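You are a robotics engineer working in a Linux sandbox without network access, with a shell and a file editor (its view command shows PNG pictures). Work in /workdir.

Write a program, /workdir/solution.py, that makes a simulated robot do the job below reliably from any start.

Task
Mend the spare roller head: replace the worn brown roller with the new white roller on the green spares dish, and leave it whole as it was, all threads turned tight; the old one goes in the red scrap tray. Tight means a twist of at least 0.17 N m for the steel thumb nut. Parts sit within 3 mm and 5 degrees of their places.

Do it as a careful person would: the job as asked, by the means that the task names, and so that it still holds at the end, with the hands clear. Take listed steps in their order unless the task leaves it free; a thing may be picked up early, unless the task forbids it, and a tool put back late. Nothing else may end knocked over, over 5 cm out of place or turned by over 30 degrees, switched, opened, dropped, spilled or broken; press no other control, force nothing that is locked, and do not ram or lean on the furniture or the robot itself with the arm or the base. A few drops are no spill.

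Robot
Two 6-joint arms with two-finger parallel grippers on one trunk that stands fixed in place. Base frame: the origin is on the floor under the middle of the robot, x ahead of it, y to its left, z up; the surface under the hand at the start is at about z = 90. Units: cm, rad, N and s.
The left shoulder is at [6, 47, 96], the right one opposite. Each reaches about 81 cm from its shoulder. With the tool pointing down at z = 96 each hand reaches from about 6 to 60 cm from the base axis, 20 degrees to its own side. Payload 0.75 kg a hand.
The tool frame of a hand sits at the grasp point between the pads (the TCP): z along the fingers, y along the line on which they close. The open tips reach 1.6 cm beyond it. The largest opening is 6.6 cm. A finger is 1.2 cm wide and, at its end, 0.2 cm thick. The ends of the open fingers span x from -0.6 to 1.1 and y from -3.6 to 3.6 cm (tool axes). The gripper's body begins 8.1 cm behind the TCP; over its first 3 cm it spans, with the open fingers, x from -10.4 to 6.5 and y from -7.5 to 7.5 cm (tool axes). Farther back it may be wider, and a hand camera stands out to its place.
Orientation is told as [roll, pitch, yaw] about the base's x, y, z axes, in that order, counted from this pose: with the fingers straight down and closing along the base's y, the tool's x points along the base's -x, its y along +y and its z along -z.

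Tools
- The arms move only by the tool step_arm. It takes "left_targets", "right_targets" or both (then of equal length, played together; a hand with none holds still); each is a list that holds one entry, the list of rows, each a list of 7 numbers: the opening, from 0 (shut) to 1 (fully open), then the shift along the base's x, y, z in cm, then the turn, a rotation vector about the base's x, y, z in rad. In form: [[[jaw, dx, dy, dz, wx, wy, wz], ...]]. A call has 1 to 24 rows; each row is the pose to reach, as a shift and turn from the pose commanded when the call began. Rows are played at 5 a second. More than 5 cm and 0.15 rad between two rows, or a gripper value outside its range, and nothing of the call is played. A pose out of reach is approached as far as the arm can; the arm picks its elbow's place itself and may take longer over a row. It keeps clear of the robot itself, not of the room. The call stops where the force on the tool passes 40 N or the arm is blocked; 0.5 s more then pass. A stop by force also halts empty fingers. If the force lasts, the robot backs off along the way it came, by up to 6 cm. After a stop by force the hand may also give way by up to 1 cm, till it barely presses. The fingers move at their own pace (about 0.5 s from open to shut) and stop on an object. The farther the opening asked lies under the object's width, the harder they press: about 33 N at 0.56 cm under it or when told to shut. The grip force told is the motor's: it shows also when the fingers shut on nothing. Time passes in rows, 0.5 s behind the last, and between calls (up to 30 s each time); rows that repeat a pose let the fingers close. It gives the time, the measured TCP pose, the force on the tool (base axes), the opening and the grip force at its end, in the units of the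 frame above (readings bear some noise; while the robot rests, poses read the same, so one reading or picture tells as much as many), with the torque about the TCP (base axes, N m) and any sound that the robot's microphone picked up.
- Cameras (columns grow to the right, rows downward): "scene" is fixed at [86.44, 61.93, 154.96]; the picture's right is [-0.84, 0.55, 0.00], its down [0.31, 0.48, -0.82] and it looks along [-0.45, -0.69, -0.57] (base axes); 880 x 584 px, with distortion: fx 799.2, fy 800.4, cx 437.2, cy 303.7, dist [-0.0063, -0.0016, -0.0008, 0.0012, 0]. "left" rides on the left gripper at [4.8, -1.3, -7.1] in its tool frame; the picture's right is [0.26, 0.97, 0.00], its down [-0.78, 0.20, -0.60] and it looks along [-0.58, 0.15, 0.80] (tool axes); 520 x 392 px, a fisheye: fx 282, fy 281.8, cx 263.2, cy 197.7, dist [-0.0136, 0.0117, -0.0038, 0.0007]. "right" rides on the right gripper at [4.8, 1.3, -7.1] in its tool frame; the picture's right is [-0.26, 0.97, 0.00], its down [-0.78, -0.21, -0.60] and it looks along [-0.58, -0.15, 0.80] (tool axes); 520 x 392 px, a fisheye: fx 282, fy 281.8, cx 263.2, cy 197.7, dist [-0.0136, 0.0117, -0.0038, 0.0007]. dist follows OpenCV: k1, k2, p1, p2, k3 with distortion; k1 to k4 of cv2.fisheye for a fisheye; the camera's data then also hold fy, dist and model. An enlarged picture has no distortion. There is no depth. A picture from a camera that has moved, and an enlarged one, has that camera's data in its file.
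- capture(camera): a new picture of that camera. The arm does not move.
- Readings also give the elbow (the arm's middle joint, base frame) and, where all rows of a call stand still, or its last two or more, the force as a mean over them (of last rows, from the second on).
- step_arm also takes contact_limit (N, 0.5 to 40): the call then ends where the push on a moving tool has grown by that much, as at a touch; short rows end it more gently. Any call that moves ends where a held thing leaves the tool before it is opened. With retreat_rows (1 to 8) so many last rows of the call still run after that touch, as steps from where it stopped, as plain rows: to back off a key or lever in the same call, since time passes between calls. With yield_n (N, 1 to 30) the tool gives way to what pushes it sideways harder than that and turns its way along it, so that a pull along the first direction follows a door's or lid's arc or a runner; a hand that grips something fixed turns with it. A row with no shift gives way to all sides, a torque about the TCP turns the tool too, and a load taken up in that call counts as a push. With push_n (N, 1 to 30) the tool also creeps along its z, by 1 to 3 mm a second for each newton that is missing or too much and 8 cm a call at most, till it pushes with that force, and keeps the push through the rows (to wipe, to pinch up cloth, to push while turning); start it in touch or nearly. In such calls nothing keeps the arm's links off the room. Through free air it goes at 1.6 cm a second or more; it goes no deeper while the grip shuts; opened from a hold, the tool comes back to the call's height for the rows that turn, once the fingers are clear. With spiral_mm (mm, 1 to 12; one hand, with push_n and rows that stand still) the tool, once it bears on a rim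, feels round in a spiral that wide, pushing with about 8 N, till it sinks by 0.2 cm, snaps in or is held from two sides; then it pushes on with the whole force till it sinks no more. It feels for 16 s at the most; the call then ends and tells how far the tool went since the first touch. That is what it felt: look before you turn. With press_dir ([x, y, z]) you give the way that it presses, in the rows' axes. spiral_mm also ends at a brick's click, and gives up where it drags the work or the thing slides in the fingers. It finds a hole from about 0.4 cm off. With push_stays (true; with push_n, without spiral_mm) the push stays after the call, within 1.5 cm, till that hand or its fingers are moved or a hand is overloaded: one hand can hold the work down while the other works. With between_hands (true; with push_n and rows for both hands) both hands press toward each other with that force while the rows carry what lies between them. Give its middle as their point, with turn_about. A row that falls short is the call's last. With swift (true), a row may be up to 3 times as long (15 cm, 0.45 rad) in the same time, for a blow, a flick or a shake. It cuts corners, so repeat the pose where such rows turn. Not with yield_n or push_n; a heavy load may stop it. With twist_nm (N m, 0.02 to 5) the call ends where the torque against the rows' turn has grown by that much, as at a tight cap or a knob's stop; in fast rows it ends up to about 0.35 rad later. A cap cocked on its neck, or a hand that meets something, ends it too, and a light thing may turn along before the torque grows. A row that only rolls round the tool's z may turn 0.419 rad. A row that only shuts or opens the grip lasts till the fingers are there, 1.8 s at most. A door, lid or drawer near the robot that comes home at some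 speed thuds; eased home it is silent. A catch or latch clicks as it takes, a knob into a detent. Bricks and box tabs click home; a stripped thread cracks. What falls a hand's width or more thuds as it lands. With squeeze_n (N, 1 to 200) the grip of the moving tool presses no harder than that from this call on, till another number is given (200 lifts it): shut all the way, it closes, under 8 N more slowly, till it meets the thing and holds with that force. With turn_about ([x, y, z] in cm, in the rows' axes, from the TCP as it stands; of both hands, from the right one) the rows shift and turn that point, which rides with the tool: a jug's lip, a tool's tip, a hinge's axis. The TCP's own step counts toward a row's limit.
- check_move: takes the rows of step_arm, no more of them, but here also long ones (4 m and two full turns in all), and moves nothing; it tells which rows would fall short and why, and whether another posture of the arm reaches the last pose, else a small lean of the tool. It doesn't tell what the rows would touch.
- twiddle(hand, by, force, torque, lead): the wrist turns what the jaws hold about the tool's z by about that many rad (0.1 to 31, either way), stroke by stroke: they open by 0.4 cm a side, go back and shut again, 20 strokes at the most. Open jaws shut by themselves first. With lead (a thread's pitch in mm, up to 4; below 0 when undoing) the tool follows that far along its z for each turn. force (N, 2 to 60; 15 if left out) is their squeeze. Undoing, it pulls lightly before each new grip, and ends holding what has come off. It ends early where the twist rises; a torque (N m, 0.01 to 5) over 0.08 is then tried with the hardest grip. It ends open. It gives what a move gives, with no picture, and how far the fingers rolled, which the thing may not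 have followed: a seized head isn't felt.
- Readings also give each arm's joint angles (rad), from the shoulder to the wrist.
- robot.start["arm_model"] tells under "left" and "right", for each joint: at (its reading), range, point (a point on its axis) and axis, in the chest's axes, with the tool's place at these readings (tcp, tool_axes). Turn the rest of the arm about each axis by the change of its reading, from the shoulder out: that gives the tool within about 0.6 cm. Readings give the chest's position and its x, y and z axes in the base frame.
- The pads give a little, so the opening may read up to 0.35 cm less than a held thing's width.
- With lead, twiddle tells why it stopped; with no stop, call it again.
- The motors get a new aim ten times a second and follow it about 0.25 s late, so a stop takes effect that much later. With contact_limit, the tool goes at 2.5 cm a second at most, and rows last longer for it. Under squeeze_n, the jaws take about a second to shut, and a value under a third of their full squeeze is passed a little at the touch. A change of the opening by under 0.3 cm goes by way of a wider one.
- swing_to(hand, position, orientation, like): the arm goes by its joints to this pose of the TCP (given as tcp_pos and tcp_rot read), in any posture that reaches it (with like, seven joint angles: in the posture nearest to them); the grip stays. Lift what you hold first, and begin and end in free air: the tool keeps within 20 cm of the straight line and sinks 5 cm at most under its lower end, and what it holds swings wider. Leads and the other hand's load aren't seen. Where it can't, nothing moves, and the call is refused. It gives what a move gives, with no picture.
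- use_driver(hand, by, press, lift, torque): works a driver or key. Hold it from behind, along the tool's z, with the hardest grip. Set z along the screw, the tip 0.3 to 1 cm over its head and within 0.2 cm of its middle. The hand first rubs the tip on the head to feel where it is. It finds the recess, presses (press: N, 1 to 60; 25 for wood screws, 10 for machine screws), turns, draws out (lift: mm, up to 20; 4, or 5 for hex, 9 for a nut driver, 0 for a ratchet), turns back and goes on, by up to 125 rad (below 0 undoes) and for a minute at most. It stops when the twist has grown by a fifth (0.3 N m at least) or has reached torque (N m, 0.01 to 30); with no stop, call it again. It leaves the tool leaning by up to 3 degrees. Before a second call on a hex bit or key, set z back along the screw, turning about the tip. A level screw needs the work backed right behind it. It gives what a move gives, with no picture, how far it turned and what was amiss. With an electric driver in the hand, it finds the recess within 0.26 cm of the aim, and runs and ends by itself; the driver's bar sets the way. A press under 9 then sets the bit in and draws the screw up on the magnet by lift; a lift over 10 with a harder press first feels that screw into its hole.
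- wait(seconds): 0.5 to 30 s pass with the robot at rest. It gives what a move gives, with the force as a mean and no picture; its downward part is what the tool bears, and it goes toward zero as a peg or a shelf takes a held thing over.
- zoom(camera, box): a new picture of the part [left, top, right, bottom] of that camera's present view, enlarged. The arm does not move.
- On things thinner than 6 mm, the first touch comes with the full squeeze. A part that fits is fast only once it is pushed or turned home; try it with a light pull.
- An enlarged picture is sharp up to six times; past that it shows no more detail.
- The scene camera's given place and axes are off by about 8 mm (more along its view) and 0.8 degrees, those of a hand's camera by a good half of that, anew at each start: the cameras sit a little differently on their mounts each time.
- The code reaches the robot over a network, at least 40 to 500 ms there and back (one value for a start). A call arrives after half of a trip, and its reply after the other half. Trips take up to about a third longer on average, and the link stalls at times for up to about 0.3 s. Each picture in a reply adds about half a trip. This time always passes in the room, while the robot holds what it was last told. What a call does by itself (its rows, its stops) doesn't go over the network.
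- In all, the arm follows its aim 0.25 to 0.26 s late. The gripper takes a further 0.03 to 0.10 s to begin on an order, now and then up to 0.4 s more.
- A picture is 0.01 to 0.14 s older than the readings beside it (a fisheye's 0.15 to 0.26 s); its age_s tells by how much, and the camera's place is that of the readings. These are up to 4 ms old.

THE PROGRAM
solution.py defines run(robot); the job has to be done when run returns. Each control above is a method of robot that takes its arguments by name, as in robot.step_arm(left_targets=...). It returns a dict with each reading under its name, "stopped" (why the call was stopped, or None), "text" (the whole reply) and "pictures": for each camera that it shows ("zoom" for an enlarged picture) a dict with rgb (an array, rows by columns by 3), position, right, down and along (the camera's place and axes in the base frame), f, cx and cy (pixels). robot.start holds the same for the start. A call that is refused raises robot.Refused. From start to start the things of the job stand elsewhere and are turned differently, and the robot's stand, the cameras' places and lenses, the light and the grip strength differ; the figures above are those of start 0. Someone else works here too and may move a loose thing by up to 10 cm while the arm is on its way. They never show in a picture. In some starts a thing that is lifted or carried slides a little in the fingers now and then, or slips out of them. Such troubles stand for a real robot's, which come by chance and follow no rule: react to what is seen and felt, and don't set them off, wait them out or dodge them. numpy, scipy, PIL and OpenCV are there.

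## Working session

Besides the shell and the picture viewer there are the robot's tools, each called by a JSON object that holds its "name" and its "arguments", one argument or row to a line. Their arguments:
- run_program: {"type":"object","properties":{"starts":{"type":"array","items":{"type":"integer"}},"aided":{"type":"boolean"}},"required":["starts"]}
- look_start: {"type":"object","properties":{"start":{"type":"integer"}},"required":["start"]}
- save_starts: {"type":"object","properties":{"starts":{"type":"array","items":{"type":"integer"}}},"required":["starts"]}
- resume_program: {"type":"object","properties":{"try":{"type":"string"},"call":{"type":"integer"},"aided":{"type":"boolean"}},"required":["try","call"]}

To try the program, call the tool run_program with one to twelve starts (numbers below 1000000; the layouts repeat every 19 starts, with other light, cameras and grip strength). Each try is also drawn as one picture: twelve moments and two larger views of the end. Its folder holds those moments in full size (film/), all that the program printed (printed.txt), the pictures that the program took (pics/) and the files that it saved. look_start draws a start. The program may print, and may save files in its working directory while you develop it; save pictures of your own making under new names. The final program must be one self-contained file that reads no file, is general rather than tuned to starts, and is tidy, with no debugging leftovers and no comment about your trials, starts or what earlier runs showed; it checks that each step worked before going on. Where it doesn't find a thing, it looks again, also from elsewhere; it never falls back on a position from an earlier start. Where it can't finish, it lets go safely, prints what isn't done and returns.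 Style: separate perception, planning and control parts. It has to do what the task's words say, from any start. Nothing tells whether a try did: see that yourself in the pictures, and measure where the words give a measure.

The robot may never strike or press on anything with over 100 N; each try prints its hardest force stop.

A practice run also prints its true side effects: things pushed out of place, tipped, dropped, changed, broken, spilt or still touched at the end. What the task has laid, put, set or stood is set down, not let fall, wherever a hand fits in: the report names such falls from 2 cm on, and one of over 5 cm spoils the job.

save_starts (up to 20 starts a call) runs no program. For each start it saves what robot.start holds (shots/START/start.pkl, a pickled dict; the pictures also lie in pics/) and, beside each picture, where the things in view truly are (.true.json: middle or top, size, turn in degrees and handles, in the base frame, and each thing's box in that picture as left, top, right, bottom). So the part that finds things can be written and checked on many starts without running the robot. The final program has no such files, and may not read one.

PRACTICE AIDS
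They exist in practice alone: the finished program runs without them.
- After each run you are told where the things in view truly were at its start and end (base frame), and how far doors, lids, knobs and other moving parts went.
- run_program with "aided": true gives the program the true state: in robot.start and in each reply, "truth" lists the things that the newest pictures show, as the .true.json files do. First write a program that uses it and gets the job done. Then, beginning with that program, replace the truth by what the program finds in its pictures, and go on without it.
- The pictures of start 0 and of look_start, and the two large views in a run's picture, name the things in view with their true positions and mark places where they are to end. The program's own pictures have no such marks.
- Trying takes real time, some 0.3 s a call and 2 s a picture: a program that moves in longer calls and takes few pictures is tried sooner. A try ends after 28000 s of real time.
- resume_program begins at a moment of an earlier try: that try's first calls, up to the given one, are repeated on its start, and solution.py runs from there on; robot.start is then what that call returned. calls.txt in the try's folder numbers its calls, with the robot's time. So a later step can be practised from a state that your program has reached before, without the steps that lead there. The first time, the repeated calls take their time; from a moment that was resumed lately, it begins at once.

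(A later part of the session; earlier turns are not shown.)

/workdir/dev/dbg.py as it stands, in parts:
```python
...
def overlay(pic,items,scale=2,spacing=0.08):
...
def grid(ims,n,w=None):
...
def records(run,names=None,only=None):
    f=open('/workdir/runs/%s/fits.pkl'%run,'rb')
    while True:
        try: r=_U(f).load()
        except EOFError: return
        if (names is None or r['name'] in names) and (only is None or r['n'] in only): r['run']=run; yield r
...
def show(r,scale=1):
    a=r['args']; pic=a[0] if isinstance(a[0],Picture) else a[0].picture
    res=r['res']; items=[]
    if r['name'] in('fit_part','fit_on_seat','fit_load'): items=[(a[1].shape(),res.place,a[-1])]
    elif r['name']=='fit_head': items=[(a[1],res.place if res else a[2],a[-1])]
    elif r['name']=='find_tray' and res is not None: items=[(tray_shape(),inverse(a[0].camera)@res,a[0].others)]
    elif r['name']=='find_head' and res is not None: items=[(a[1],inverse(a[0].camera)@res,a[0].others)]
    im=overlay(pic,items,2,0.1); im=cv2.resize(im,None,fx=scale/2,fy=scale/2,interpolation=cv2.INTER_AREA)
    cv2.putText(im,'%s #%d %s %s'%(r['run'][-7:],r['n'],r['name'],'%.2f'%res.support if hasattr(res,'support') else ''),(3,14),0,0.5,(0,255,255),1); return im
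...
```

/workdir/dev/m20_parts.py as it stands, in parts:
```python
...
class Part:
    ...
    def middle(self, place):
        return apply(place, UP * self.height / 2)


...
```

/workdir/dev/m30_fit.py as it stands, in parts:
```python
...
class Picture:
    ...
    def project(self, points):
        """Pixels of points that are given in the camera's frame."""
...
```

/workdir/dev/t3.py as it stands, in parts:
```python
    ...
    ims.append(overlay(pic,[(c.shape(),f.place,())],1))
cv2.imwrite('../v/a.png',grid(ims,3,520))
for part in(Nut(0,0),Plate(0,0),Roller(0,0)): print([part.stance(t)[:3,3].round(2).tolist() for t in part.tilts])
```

View /workdir/v/a.png

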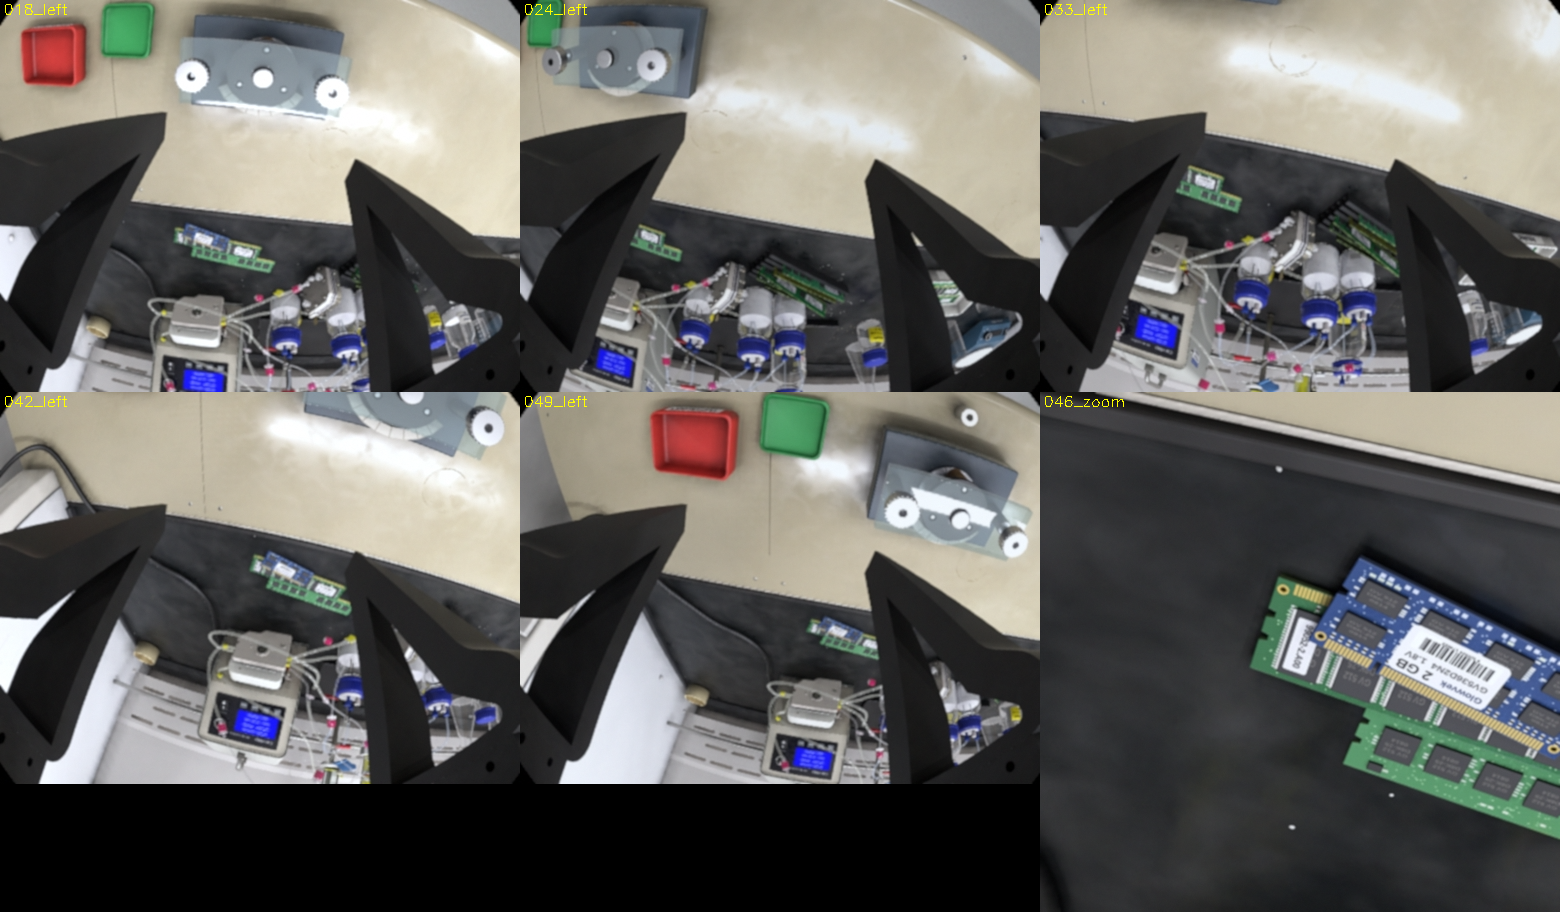

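```bash
cd /workdir/dev; python3 - <<'EOF'
exec(open('dbg.py').read())
ims=[]
def crop(r,h=150):
    a=r['args']; pic=a[0]; res=r['res']
    im=overlay(pic,[(a[1].shape(),res.place,a[-1])],2,0.05)
    c=(pic.project(a[1].middle(res.place))*2).astype(int); h=int(2*pic.focal[0]*1.9/np.linalg.norm(a[1].middle(res.place)))
    im=np.pad(im,((h,h),(h,h),(0,0)))[c[1]:c[1]+2*h,c[0]:c[0]+2*h]
    im=cv2.resize(im,(400,400),interpolation=cv2.INTER_AREA).copy()
    cv2.putText(im,'%s #%d %s %.2f'%(r['run'][-7:],r['n'],r['name'],res.support),(3,14),0,0.5,(0,255,255),1); return im
for run in ('026_start12','026_start10','026_start3'):
    got={}
    for r in records(run,('fit_part','fit_on_seat','fit_load')):
        p=r['args'][1]
        if isinstance(p,(Nut,Roller)) and r['res'].support>0.45:
            k=(type(p).__name__,r['name']) if run!='026_start3' else r['n']
            if run=='026_start3' and r['n'] not in (67,68,69): continue
            if run!='026_start3' and k==('Roller','fit_load'): continue
            got[k]=r
    ims+=[crop(r) for r in got.values()]
cv2.imwrite('../v/a.png',grid(ims[:12],4))
EOF
```

```text
(no output)
```

View /workdir/v/a.png

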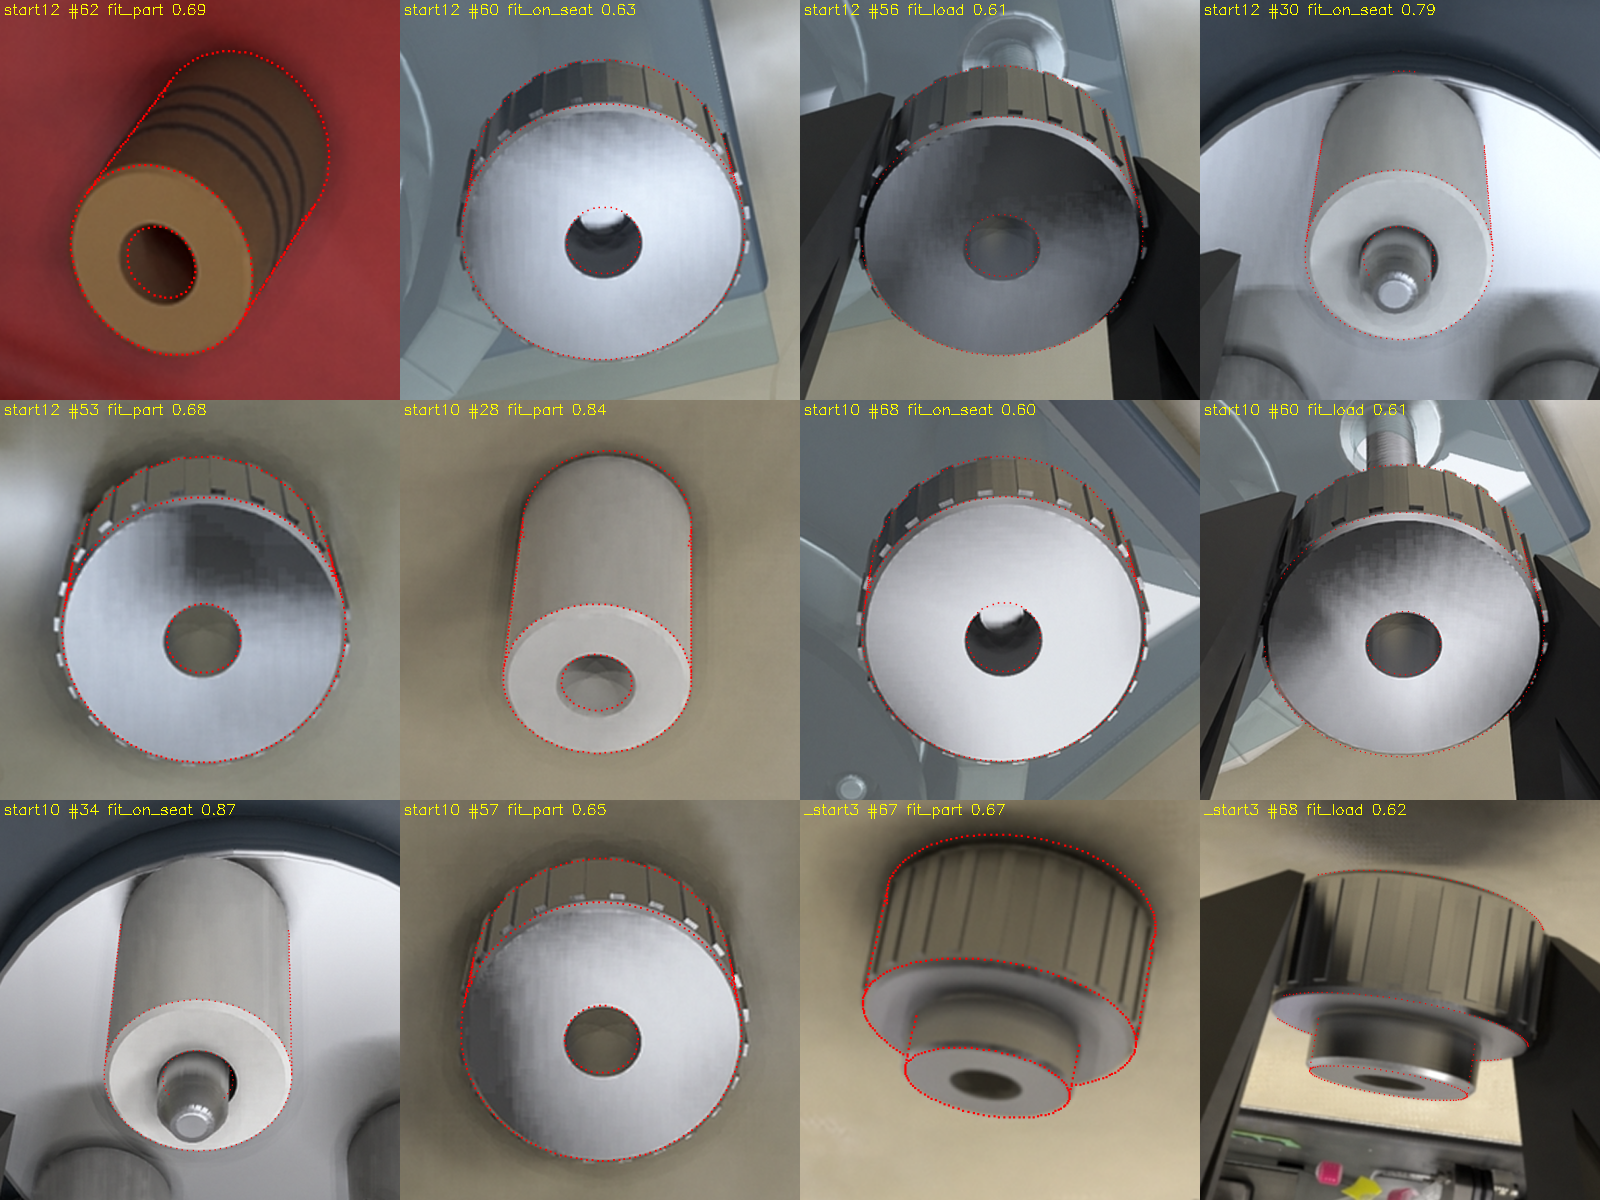

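```bash
cd /workdir/dev; wc -l m*.py x_*.py; cat m10_geometry.py m20_parts.py
```

```text
  221 m10_geometry.py
  130 m20_parts.py
  180 m30_fit.py
   75 m35_find.py
  120 m36_view.py
  173 m38_eye.py
  222 m40_plan.py
  319 m50_arm.py
  334 m60_hand.py
  244 m70_job.py
   13 mont.py
   80 x_common.py
   28 x_roll.py
    1 x_short.py
 2140 total
from functools import partial

import cv2
import numpy as np
from scipy.optimize import least_squares
from scipy.spatial import ConvexHull
from scipy.spatial.transform import Rotation

# ======================================================================================
# Geometry. Lengths are in cm, angles in rad; a pose is a 4 x 4 matrix.
# ======================================================================================

UP = np.array([0.0, 0.0, 1.0])
TOOL_DOWN = np.diag([-1.0, 1.0, -1.0])


def turn(vector):
    return Rotation.from_rotvec(vector).as_matrix()


def turn_vector(matrix):
    return Rotation.from_matrix(matrix).as_rotvec()


def pose(position=(0, 0, 0), rotation=None):
    result = np.eye(4)
    result[:3, 3] = position
    if rotation is not None:
        result[:3, :3] = rotation
    return result


def upright(x, y, z, yaw=0.0):
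    return pose((x, y, z), turn(UP * yaw))


def inverse(p):
    return pose(-p[:3, :3].T @ p[:3, 3], p[:3, :3].T)


def apply(p, points):
    return np.asarray(points, float) @ p[:3, :3].T + p[:3, 3]


def nudge(vector):
    """The pose for a shift and a rotation vector, given as six numbers."""
    return pose(vector[:3], turn(vector[3:]))


def as_vector(p):
    return np.r_[p[:3, 3], turn_vector(p[:3, :3])]


def adjoint(p):
    """The matrix that carries a small shift and turn from a pose's own frame to its parent's."""
    rotation = p[:3, :3]
    return np.block([[rotation, np.cross(p[:3, 3], rotation.T).T], [np.zeros((3, 3)), rotation]])


def unit(v):
    return v / np.maximum(np.linalg.norm(v, axis=-1, keepdims=True), 1e-12)


def wrap(angle, period=2 * np.pi):
    return (angle + period / 2) % period - period / 2


def yaw_of(p):
    return np.arctan2(p[1, 0], p[0, 0])


def tilt_of(p):
    return np.arccos(np.clip(p[2, 2], -1, 1))


def pose_error(target, actual):
    """Shift and turn, in the base's axes, that lead from one pose to another."""
    return np.r_[target[:3, 3] - actual[:3, 3], turn_vector(target[:3, :3] @ actual[:3, :3].T)]


def shifted(p, error):
    return pose(p[:3, 3] + error[:3], turn(error[3:]) @ p[:3, :3])


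def raised(p, height):
    return pose(UP * height) @ p


def levelled(p):
    return upright(*p[:3, 3], yaw_of(p))


# ======================================================================================
# Shapes: solids that yield their edges, block sight lines and tell how far off they are
# ======================================================================================


def line_samples(a, b, spacing):
    a, b = np.asarray(a, float), np.asarray(b, float)
    count = max(2, int(np.linalg.norm(b - a) / spacing))
    share = (np.arange(count)[:, None] + 0.5) / count
    return a + share * (b - a), np.tile(unit(b - a), (count, 1))


def circle_samples(centre, radius, spacing):
    count = max(12, int(2 * np.pi * radius / spacing))
    angle = np.arange(count) * 2 * np.pi / count
    cos, sin, zero = np.cos(angle), np.sin(angle), np.zeros(count)
    return np.c_[cos, sin, zero] * radius + centre, np.c_[-sin, cos, zero]


class Cylinder:
    """An upright cylinder; `edges` names those that show: top, foot, sides."""

    def __init__(self, x, y, radius, foot, top, edges="top foot sides", opaque=True):
        self.centre, self.radius, self.foot, self.top = np.array([x, y], float), radius, foot, top
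        self.edges, self.opaque = edges, opaque

    def samples(self, eye, spacing):
        found = [circle_samples((*self.centre, z), self.radius, spacing)
                 for name, z in (("top", self.top), ("foot", self.foot)) if name in self.edges]
        to_eye = eye[:2] - self.centre
        distance = np.linalg.norm(to_eye)
        if "sides" in self.edges and distance > 1.3 * self.radius:
            for sign in (-1, 1):
                angle = np.arctan2(to_eye[1], to_eye[0]) + sign * np.arccos(self.radius / distance)
                rim = self.centre + self.radius * np.array([np.cos(angle), np.sin(angle)])
                found.append(line_samples((*rim, self.foot), (*rim, self.top), spacing))
        return found

    def blocks(self, points, eye, margin):
        ray = eye - points
        start = points[:, :2] - self.centre
        a = (ray[:, :2] ** 2).sum(1) + 1e-12
        b = (start * ray[:, :2]).sum(1)
        root = b * b - a * ((start ** 2).sum(1) - max(self.radius + margin, 0) ** 2)
        half = np.sqrt(np.maximum(root, 0))
        rise = np.where(np.abs(ray[:, 2]) < 1e-9, 1e-9, ray[:, 2])
        low, high = (self.foot - margin - points[:, 2]) / rise, (self.top + margin - points[:, 2]) / rise
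        enter = np.maximum(np.maximum((-b - half) / a, np.minimum(low, high)), 0)
        leave = np.minimum(np.minimum((-b + half) / a, np.maximum(low, high)), 1)
        return (root > 0) & (enter < leave)

    def distance(self, points):
        return np.maximum(np.linalg.norm(points[..., :2] - self.centre, axis=-1) - self.radius, points[..., 2] - self.top)


class Hull:
    """The convex hull of some corners; `lines` are the edges that show."""

    def __init__(self, corners, lines=(), opaque=True):
        self.planes = np.unique(ConvexHull(corners).equations.round(9), axis=0)
        self.lines, self.opaque = lines, opaque

    def samples(self, eye, spacing):
        return [line_samples(a, b, spacing) for a, b in self.lines]

    def blocks(self, points, eye, margin):
        outside = points @ self.planes[:, :3].T + self.planes[:, 3] - margin
        rate = (eye - points) @ self.planes[:, :3].T
        rate = np.where(np.abs(rate) < 1e-9, 1e-9, rate)
        crossing = -outside / rate
        enter = np.where(rate < 0, crossing, 0).max(1).clip(min=0)
        leave = np.where(rate > 0, crossing, 1).min(1).clip(max=1)
        return enter < leave

    def distance(self, points):
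        return (points @ self.planes[:, :3].T + self.planes[:, 3]).max(-1)


def prism(outline, foot, top, edges="top foot sides", opaque=True):
    low, high = [(*p, foot) for p in outline], [(*p, top) for p in outline]
    lines = []
    for name, ring in (("top", high), ("foot", low)):
        if name in edges:
            lines += zip(ring, ring[1:] + ring[:1])
    if "sides" in edges:
        lines += zip(low, high)
    return Hull(low + high, lines, opaque)


def slab(half_x, half_y, foot, top, **options):
    outline = [(half_x, half_y), (-half_x, half_y), (-half_x, -half_y), (half_x, -half_y)]
    return prism(outline, foot, top, **options)


def ring(x, y, radius, z):
    return Cylinder(x, y, radius, z, z, "top", opaque=False)


def hidden(points, eye, solids, margin):
    blocked = np.zeros(len(points), bool)
    for solid in solids:
        if solid.opaque:
            blocked |= solid.blocks(points, eye, margin)
    return blocked


def room(points, bodies):
    """How far each point is from the nearest of some bodies, given as (solids, pose)."""
    distances = []
    for solids, place in bodies:
        local = apply(inverse(place), points)
        distances += [solid.distance(local) for solid in solids]
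    return np.min(distances, axis=0)


def visible_edges(solids, place, others, spacing):
    """Points and tangents, in the body's frame, of the edges that a camera at the origin sees.

    `others` lists (solids, pose in the camera's frame, margin) of what may stand in front.
    """
    eye = inverse(place)[:3, 3]
    found = [(p, t, np.full(len(p), 100 * i + j)) for i, solid in enumerate(solids)
             for j, (p, t) in enumerate(solid.samples(eye, spacing))]
    points, tangents, groups = (np.concatenate(column) for column in zip(*found))
    keep = ~hidden(points, eye, solids, -0.03)
    for other, other_place, margin in others:
        back = inverse(other_place)
        keep &= ~hidden(apply(back @ place, points), back[:3, 3], other, margin)
    return points[keep], tangents[keep], groups[keep]


# ======================================================================================
# The things of the job. Each has its origin in the middle of its underside, z up.
# The head's x points at its raceway, its y along the line of the two studs.
# ======================================================================================

BENCH_Z = 90.0
STUD_Y, STUD_TOP = 5.2, 8.4
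PIN_CIRCLE, PIN_TOP = 2.1, 6.3
PINS = [PIN_CIRCLE * np.array([np.cos(a), np.sin(a)]) for a in np.radians([180, 60, -60])]
ROLLER_SEAT, PLATE_SEAT, COVER_SEAT, NUT_SEAT = 3.6, 5.8, 6.5, 7.4
TRAY_FLOOR, BLOCK_TOP = 0.4, 3.0
FULL_OPENING = 6.6
PAD = np.array([0.35, 0, 1.2])  # the middle of the finger pads, in the tool's frame


def head_shape():
    solids = [slab(4.444, 6.702, 0.39, 2.906), Cylinder(0, 0, 2.893, 3.1, 3.56)]
    for y in (-STUD_Y, STUD_Y):
        solids += [Cylinder(0, y, 0.695, 2.95, COVER_SEAT), Cylinder(0, y, 0.28, COVER_SEAT, STUD_TOP, "top sides")]
    angles = np.linspace(-1.13, 1.13, 9)
    for a, b in zip(angles, angles[1:]):
        corners = ((3.318, a), (4.191, a), (4.191, b), (3.318, b))
        solids.append(prism([(r * np.cos(t), r * np.sin(t)) for r, t in corners], 2.95, 5.145, "top foot"))
    return solids + [Cylinder(x, y, 0.22, ROLLER_SEAT, PIN_TOP, "top sides") for x, y in PINS]


def roller_shape(x=0.0, y=0.0, z=0.0):
    return [Cylinder(x, y, 0.8, z, z + 2.2), ring(x, y, 0.3, z + 2.2)]


def plate_shape(x=0.0, y=0.0, z=0.0):
    holes = [ring(x + dx, y + dy, 0.352, z + 0.556) for dx, dy in PINS]
    return [Cylinder(x, y, 2.905, z, z + 0.556), Cylinder(x, y, 0.794, z + 0.556, z + 1.915), *holes]


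def cover_shape(x=0.0, y=0.0, z=0.0):
    return [slab(2.7, 6.6, z, z + 0.9, opaque=False), ring(x, y, 0.92, z + 0.9)]


def nut_shape(x=0.0, y=0.0, z=0.0):
    return [Cylinder(x, y, 0.74, z, z + 0.52, "foot sides"), Cylinder(x, y, 1.227, z + 0.52, z + 1.6),
            ring(x, y, 0.32, z + 1.6)]


def tray_shape():
    return [slab(3.5, 4.5, 0, 2.5, edges="top foot"), slab(3.15, 4.15, 2.4, 2.5, edges="top", opaque=False)]


def tray_walls():
    corners = np.array([(3.5, 4.5), (-3.5, 4.5), (-3.5, -4.5), (3.5, -4.5), (3.5, 4.5)])
    return [prism([a, b, 0.9 * b, 0.9 * a], 0, 2.5) for a, b in zip(corners, corners[1:])]


def finger_shape(opening):
    """Both fingers in the tool's frame, with the edges that stand out in the hand camera."""
    solids = []
    for side in (-1, 1):
        def at(x, y, z):
            return x, side * (opening / 2 + y), z
        far, near, outer = at(-0.104, -0.01, 1.6), at(0.884, -0.01, 1.6), at(0.884, 0.152, 1.6)
        far_end, outer_end = at(-1.897, 0.491, -3.4), at(1.464, 1.53, -1.4)
        corners = [far, near, outer, at(-0.104, 0.152, 1.6), at(-2.614, 0.691, -5.4), at(2.237, 0.691, -5.4),
                   at(2.237, 3.367, -5.4), at(-2.614, 3.367, -5.4)]
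        solids.append(Hull(corners, [(far, far_end), (far, near), (near, outer), (outer, outer_end)]))
        profile = ((2.2, -3.0), (3.3, -4.3), (3.4, -5.2), (2.6, -6.3), (2.6, -8.0), (-2.6, -8.0), (-2.6, -5.4))
        solids.append(Hull([at(x, y, z) for x, z in profile for y in (0.7, 2.9)]))
    return solids


def hand_outline(opening):
    """Points on the outside of a hand, in the tool's frame: fingers, rail and the two cameras."""
    tips, knuckles = np.array([(-0.1, 0.15, 1.6), (0.88, 0.15, 1.6)]), np.array([(-2.6, 3.4, -5.4), (3.4, 3.4, -5.0)])
    finger = np.concatenate([tips + share * (knuckles - tips) for share in (0, 0.1, 0.2, 0.35, 0.5, 0.75, 1)])
    finger[:, 1] += opening / 2
    rail = [(x, y, -8.1) for x in (-3.4, -1.1, 1.1, 3.4) for y in np.linspace(-7.5, 7.5, 7)]
    cameras = [(x, y, z) for x, z in ((6.5, -7.6), (4.8, -6.6), (-7.5, -9.8), (-10.4, -10.8)) for y in (-2.4, 0, 2.4)]
    return np.concatenate([finger, finger * (1, -1, 1), rail, cameras])


class Part:
    """A loose part: where it belongs on the head, and where it is.

    It is either `seated`, `rise` above its seat, or at `place`; `lost` tells that it has to be sought near there.
    A grip is the height of the pads' middle over the part's underside, and the width between them.
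    `tilts` are the angles from upright at which it can be laid down; `turn_period` is 0 if it is round.
    """

    turn_period, contrast = 0.0, 1.0

    def __init__(self, x, y, seated=True):
        self.seat = pose((x, y, self.seat_z))
        self.seated, self.rise, self.place, self.lost = seated, 0.0, None, False

    def stance(self, tilt):
        """The part's pose on a level surface, tipped about its y, with its middle over the origin."""
        rotation = turn((0, tilt, 0))
        rims = np.concatenate([points for solid in self.shape() for points, _ in solid.samples(UP, 0.1)])
        return pose((-np.sin(tilt) * self.height / 2, 0, -(rims @ rotation[2]).min()), rotation)

    def middle(self, place):
        return apply(place, UP * self.height / 2)


class Nut(Part):
    name, shape = "thumb nut", staticmethod(nut_shape)
    radius, height, seat_z, entry_z = 1.25, 1.6, NUT_SEAT, STUD_TOP
    top_grip, side_grip, tilts = (0.9, 2.45), (1.06, 2.45), (0, np.pi / 2, np.pi)


class Cover(Part):
    name, shape = "cover", staticmethod(cover_shape)
    radius, height, seat_z, entry_z = 7.1, 0.9, COVER_SEAT, STUD_TOP
    top_grip, side_grip, tilts = (0.55, 5.4), (0.45, 5.4), (0,)
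    turn_period, contrast = np.pi, 2.5


class Plate(Part):
    name, shape = "rotor plate", staticmethod(plate_shape)
    radius, height, seat_z, entry_z = 2.9, 1.9, PLATE_SEAT, PIN_TOP
    top_grip, side_grip, tilts = (1.2, 1.6), (0.3, 5.8), (0, 1.0, 2.57, np.pi)
    turn_period = 2 * np.pi / 3


class Roller(Part):
    name, shape = "roller", staticmethod(roller_shape)
    radius, height, seat_z, entry_z = 0.8, 2.2, ROLLER_SEAT, PIN_TOP
    top_grip, side_grip, tilts = (1.2, 1.6), (1.1, 1.6), (0, np.pi / 2)
    contrast = 1.5
```

```bash
cd /workdir/dev; cat m30_fit.py m35_find.py
```

```text
# ======================================================================================
# Perception: pictures, and fitting a shape's edges to them
# ======================================================================================


class Picture:
    """One picture with its lens; `place` is the camera's pose as the robot reads it."""

    def __init__(self, data, contrast=1.0):
        self.rgb = np.ascontiguousarray(data["rgb"])
        self.height, self.width = self.rgb.shape[:2]
        self.focal = np.array([data["f"], data.get("fy", data["f"])], float)
        self.centre = np.array([data["cx"], data["cy"]], float) - 0.5
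        self.model, self.dist = data.get("model"), data.get("dist")
        axes = Rotation.from_matrix(np.c_[data["right"], data["down"], data["along"]]).as_matrix()
        self.place = pose(data["position"], axes)
        self.tones = contrast * cv2.GaussianBlur(np.sqrt(self.rgb.astype(np.float32) + 8), (0, 0), 0.7)

    def project(self, points):
        """Pixels of points that are given in the camera's frame."""
        xy, depth = points[..., :2], points[..., 2:]
        if self.model == "fisheye":
            radius = np.linalg.norm(xy, axis=-1, keepdims=True) + 1e-12
            angle = np.arctan2(radius, depth)
            flat = xy / radius * angle * np.polyval([*self.dist[::-1], 1], np.minimum(angle, 1.4) ** 2)
        else:
            flat = xy / np.maximum(depth, 1e-3)
            if self.model == "radial":
                k1, k2, p1, p2, k3 = self.dist
                u, v = flat[..., 0].clip(-2, 2), flat[..., 1].clip(-2, 2)
                r2 = u * u + v * v
                gain = 1 + r2 * (k1 + r2 * (k2 + r2 * k3))
                flat = np.stack([u * gain + 2 * p1 * u * v + p2 * (r2 + 2 * u * u),
                                 v * gain + p1 * (r2 + 2 * v * v) + 2 * p2 * u * v], -1)
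        return flat * self.focal + self.centre

    def rays(self, pixels):
        """Unit sight lines, in the camera's frame, through pixels."""
        flat = (np.asarray(pixels, float) - self.centre) / self.focal
        if self.model != "fisheye":
            return unit(np.concatenate([flat, np.ones_like(flat[..., :1])], -1))
        bent = np.linalg.norm(flat, axis=-1, keepdims=True)
        angle = bent
        for _ in range(4):
            angle = bent / np.polyval([*self.dist[::-1], 1], angle ** 2)
        return np.concatenate([unit(flat) * np.sin(angle), np.cos(angle)], -1)

    def contains(self, pixels, border=3):
        inside = (pixels >= border).all(-1) & (pixels < np.array([self.width, self.height]) - border).all(-1)
        if self.model == "fisheye":
            inside &= np.linalg.norm((pixels - self.centre) / self.focal, axis=-1) < 1.0
        return inside

    def sample(self, image, pixels):
        grid = pixels.astype(np.float32)
        return cv2.remap(image, grid[..., 0], grid[..., 1], cv2.INTER_LINEAR, borderMode=cv2.BORDER_REPLICATE)

    def edge_lines(self, place, points, tangents):
        """Pixels and unit normals of a body's edge points."""
        pixels = self.project(apply(place, points))
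        along = unit(self.project(apply(place, points + 0.01 * tangents)) - pixels)
        return pixels, along[:, ::-1] * (1, -1)

    def edge_profiles(self, pixels, normals, reach):
        """How much of an edge lies at each step along each normal, from 0 to 1, and exactly where."""
        steps = np.arange(-reach - 2, reach + 3)
        line = pixels[:, None] + steps[None, :, None] * normals[:, None]
        along = normals[:, None, ::-1] * (1, -1)
        strips = [self.sample(self.tones, line + k * along) for k in (-1.5, 0, 1.5)]
        mean = sum(strips) / 3
        across = np.linalg.norm(mean[:, 2:] - mean[:, :-2], axis=-1) / 2
        lengthwise = np.linalg.norm(strips[2] - strips[0], axis=-1)[:, 1:-1] / 3
        before, here, after = across[:, :-2], across[:, 1:-1], across[:, 2:]
        clean = np.maximum(here - 1.5 * lengthwise[:, 1:-1], 0)
        strength = clean ** 2 / (clean ** 2 + 0.2 ** 2) * ((here >= before) & (here > after))
        shift = (before - after) / np.minimum(2 * (before - 2 * here + after), -1e-6)
        return strength, steps[2:-2] + shift.clip(-0.5, 0.5)


class Fit:
    """A body's pose in the camera's frame; `support` is the share of its edges that was found."""

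    def __init__(self, place, support, count, covariance):
        self.place, self.support, self.count, self.covariance = place, support, count, covariance
        self.merit = (support - 0.25) * count


def fit_edges(pictures, solids, place, prior, spread, others=(), reach=0.02, spacing=0.2):
    """Refine a body's pose in the camera's frame from pictures that share that frame.

    `spread` is how far the pose may lie from `prior`, as six standard deviations in the body's
    frame or as a covariance; `reach` is the angle of view within which edges are first sought.
    """
    spread = np.asarray(spread, float)
    stiffness = np.diag(spread ** -2) if spread.ndim == 1 else np.linalg.inv(spread)
    finest = 0.8 / max(picture.focal[0] for picture in pictures)
    widths = list(np.geomspace(max(reach / 2, finest), finest, 5)) + [finest]
    for width in widths:
        points, tangents, groups = visible_edges(solids, place, others, spacing)
        targets = []
        for picture in pictures:
            pixels, normals = picture.edge_lines(place, points, tangents)
            seen = picture.contains(pixels)
            if seen.any():
                sigma = max(width * picture.focal[0], 0.8)
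                profile = picture.edge_profiles(pixels[seen], normals[seen], int(2.5 * sigma + 2))
                share = 1 / np.sqrt(np.bincount(groups[seen])[groups[seen]])
                targets.append((picture, points[seen], pixels[seen], normals[seen], sigma, share, *profile))
        support = count = 0
        for _ in range(3):
            matrix, gradient = stiffness.copy(), -stiffness @ as_vector(inverse(prior) @ place)
            support = count = 0
            for picture, seen, pixels, normals, sigma, share, strength, offsets in targets:
                now = picture.project(apply(place, seen))
                moved = [picture.project(apply(place @ nudge(1e-4 * axis), seen)) for axis in np.eye(6)]
                slope = np.stack([((m - now) * normals).sum(1) * 1e4 for m in moved], 1)
                misses = offsets - ((now - pixels) * normals).sum(1)[:, None]
                belief = strength * np.exp(-0.5 * (misses / sigma) ** 2)
                total = belief.sum(1)
                miss = (belief * misses).sum(1) / (total + 1e-9)
                weight = total / (total + 0.15) * share / sigma ** 2
                matrix += slope.T @ (slope * weight[:, None])
                gradient += slope.T @ (weight * miss)
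                support += (strength * np.exp(-0.5 * (misses / (1.5 * sigma)) ** 2)).max(1).sum()
                count += len(seen)
            place = place @ nudge(np.linalg.solve(matrix, gradient))
    return Fit(place, support / max(count, 1), count, np.linalg.inv(matrix))


def edge_maps(picture, blur):
    """For each of eight directions, how near every pixel is to an edge with that normal."""
    dx, dy = (cv2.Sobel(picture.tones, cv2.CV_32F, *order) / 8 for order in ((1, 0), (0, 1)))
    xx, xy, yy = (cv2.blur((a * b).sum(-1), (3, 3)) for a, b in ((dx, dx), (dx, dy), (dy, dy)))
    maps = []
    for angle in np.arange(8) * np.pi / 8:
        c, s = np.cos(angle), np.sin(angle)
        across, lengthwise = c * c * xx + 2 * c * s * xy + s * s * yy, s * s * xx - 2 * c * s * xy + c * c * yy
        clean = np.maximum(across - 4 * lengthwise, 0).astype(np.float32)
        maps.append(cv2.GaussianBlur(clean / (clean + 0.25 ** 2), (0, 0), blur))
    return maps


def search_edges(picture, solids, guesses, doubt, others=(), keep=6, spacing=0.35, blur=1.5, up=None):
    """Slide each guessed pose over the picture, by up to `doubt` across the view; return the likeliest poses.

    With `up`, the vertical in the camera's frame, the body keeps its height; else it swings about the camera.
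    """
    pad = 160
    maps = [np.pad(m, pad) for m in edge_maps(picture, blur)]
    found = []
    for place in guesses:
        points, tangents, _ = visible_edges(solids, place, others, spacing)
        pixels, normals = picture.edge_lines(place, points, tangents)
        seen = picture.contains(pixels)
        if seen.sum() < 8:
            continue
        middle = apply(place, points[seen].mean(0))
        span = min(int(picture.focal[0] * doubt / np.linalg.norm(middle)) + 1, pad)
        size = 2 * span + 1
        bins = np.round(np.arctan2(normals[seen, 1], normals[seen, 0]) * 8 / np.pi).astype(int) % 8
        score = np.zeros((size, size), np.float32)
        for (u, v), k in zip(np.round(pixels[seen]).astype(int) + pad - span, bins):
            score += maps[k][v:v + size, u:u + size]
        for _ in range(2):
            row, column = np.unravel_index(score.argmax(), score.shape)
            ray = picture.rays(picture.project(middle) + (column - span, row - span))
            if up is None:
                slide = pose(rotation=turn(np.cross(unit(middle), ray)))
            else:
                slide = pose(ray * (middle @ up) / min(ray @ up, -0.05) - middle)
            found.append((score[row, column], seen.sum(), slide @ place))
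            cv2.circle(score, (int(column), int(row)), 6, 0, -1)
    usual = 0.7 * max([count for _, count, _ in found], default=0)
    best, apart = [], 0.05 if up is None else 0.6
    for _, _, place in sorted(found, key=lambda item: -item[0] / max(item[1], usual)):
        if len(best) < keep and all(np.abs(place - other).max() > apart for other in best):
            best.append(place)
    return best


def best_fit(fits):
    return max(fits, key=lambda fit: fit.support)


def fit_fingers(picture, guess):
    """The tool's pose in its camera's frame, from the outline of the open fingers."""
    shape = finger_shape(FULL_OPENING)
    guesses = [raised(guess, depth) for depth in np.arange(-2.4, 2.5, 0.4)]
    spread = (0.7, 0.7, 1.0, 0.007, 0.007, 0.007)
    return best_fit(fit_edges([picture], shape, place, guess, spread, reach=0.03, spacing=0.08)
                    for place in search_edges(picture, shape, guesses, 1.2, keep=5, spacing=0.15))


def fit_head(picture, solids, guess, pivot, others):
    """The head's pose near a guess; an error of the arm's reading turns the view about `pivot`."""
    spread = (2, 2, 2, 0.1, 0.1, 0.1)
    fit = fit_edges([picture], solids, guess, guess, spread, others)
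    if fit.support < 0.45:
        turns = np.stack(np.meshgrid(*[(-0.06, 0, 0.06)] * 3), -1).reshape(-1, 3)
        guesses = [guess @ pose(pivot, turn(vector)) @ pose(-pivot) for vector in turns]
        fit = best_fit([fit] + [fit_edges([picture], solids, place, guess, spread, others, reach=0.04)
                                for place in search_edges(picture, solids, guesses, 1.8, others, keep=4)])
    return fit if fit.support > 0.35 and fit.merit > 55 else None


def fit_part(picture, part, guess, up, doubt, others):
    """The pose of a part that rests within about `doubt` of a guess; `up` is the vertical in the camera's frame."""
    shape, axis = part.shape(), guess[:3, :3].T @ up
    vertical, level = np.outer(axis, axis), np.eye(3) - np.outer(axis, axis)
    spread = np.zeros((6, 6))
    spread[:3, :3], spread[3:, 3:] = doubt ** 2 * level + 0.25 ** 2 * vertical, 0.01 ** 2 * level + 0.25 ** 2 * vertical
    middle = UP * part.height / 2
    guesses = [guess @ pose(middle, turn(axis * angle)) @ pose(-middle) for angle in (-0.24, -0.12, 0, 0.12, 0.24)]
    places = [guess] + search_edges(picture, shape, guesses, doubt, others, keep=3, spacing=0.1, up=up)
    return best_fit(fit_edges([picture], shape, place, guess, spread, others, spacing=0.08) for place in places)


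def fit_on_seat(picture, part, seat, others):
    """The pose of a part somewhere on its pins or stud."""
    guesses = [seat @ pose(UP * rise) for rise in np.arange(0, part.entry_z - part.seat_z + 0.1, 0.25)]
    spread = (0.05, 0.05, 0.15, 0.004, 0.004, 0.004)
    return best_fit(fit_edges([picture], part.shape(), guess, guess, spread, others, reach=0.012, spacing=0.08)
                    for guess in guesses)


def fit_load(picture, part, hold, mount, others):
    """The pose of a part between the fingers, where it may have slid or swivelled from the pose `hold`."""
    shape, guess = part.shape(), mount @ hold
    spread = (0.3, 0.3, 0.2, 0.03, 0.03, 0.05)
    fit = fit_edges([picture], shape, guess, guess, spread, others, reach=0.04, spacing=0.08)
    if fit.support < 0.55:
        guesses = [mount @ pose(PAD + UP * slide, turn((0, swivel, 0))) @ pose(-PAD) @ hold
                   for swivel in np.arange(-0.36, 0.4, 0.09) for slide in (-0.3, 0, 0.3, 0.6)]
        other = best_fit(fit_edges([picture], shape, place, place, spread, others, spacing=0.08)
                         for place in search_edges(picture, shape, guesses, 0.7, others, keep=5, spacing=0.1))
        fit = other if other.support > fit.support + 0.08 else fit
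    return fit


def colour_of(picture, part, place, others):
    """The median colour of what shows of a part, or None if it is hidden."""
    points = visible_edges(part.shape(), place, others, 0.1)[0]
    pixels = picture.project(apply(place, 0.75 * points + 0.25 * UP * part.height / 2))
    pixels = pixels[picture.contains(pixels)]
    return np.median(picture.sample(picture.rgb, pixels[None])[0], axis=0) if len(pixels) > 20 else None


def is_brown(colour):
    return colour is not None and colour[2] < 0.7 * colour[0] and colour[1] > 0.45 * colour[0]


def is_white(colour):
    return colour is not None and colour.min() > max(0.7 * colour.max(), 80)
```

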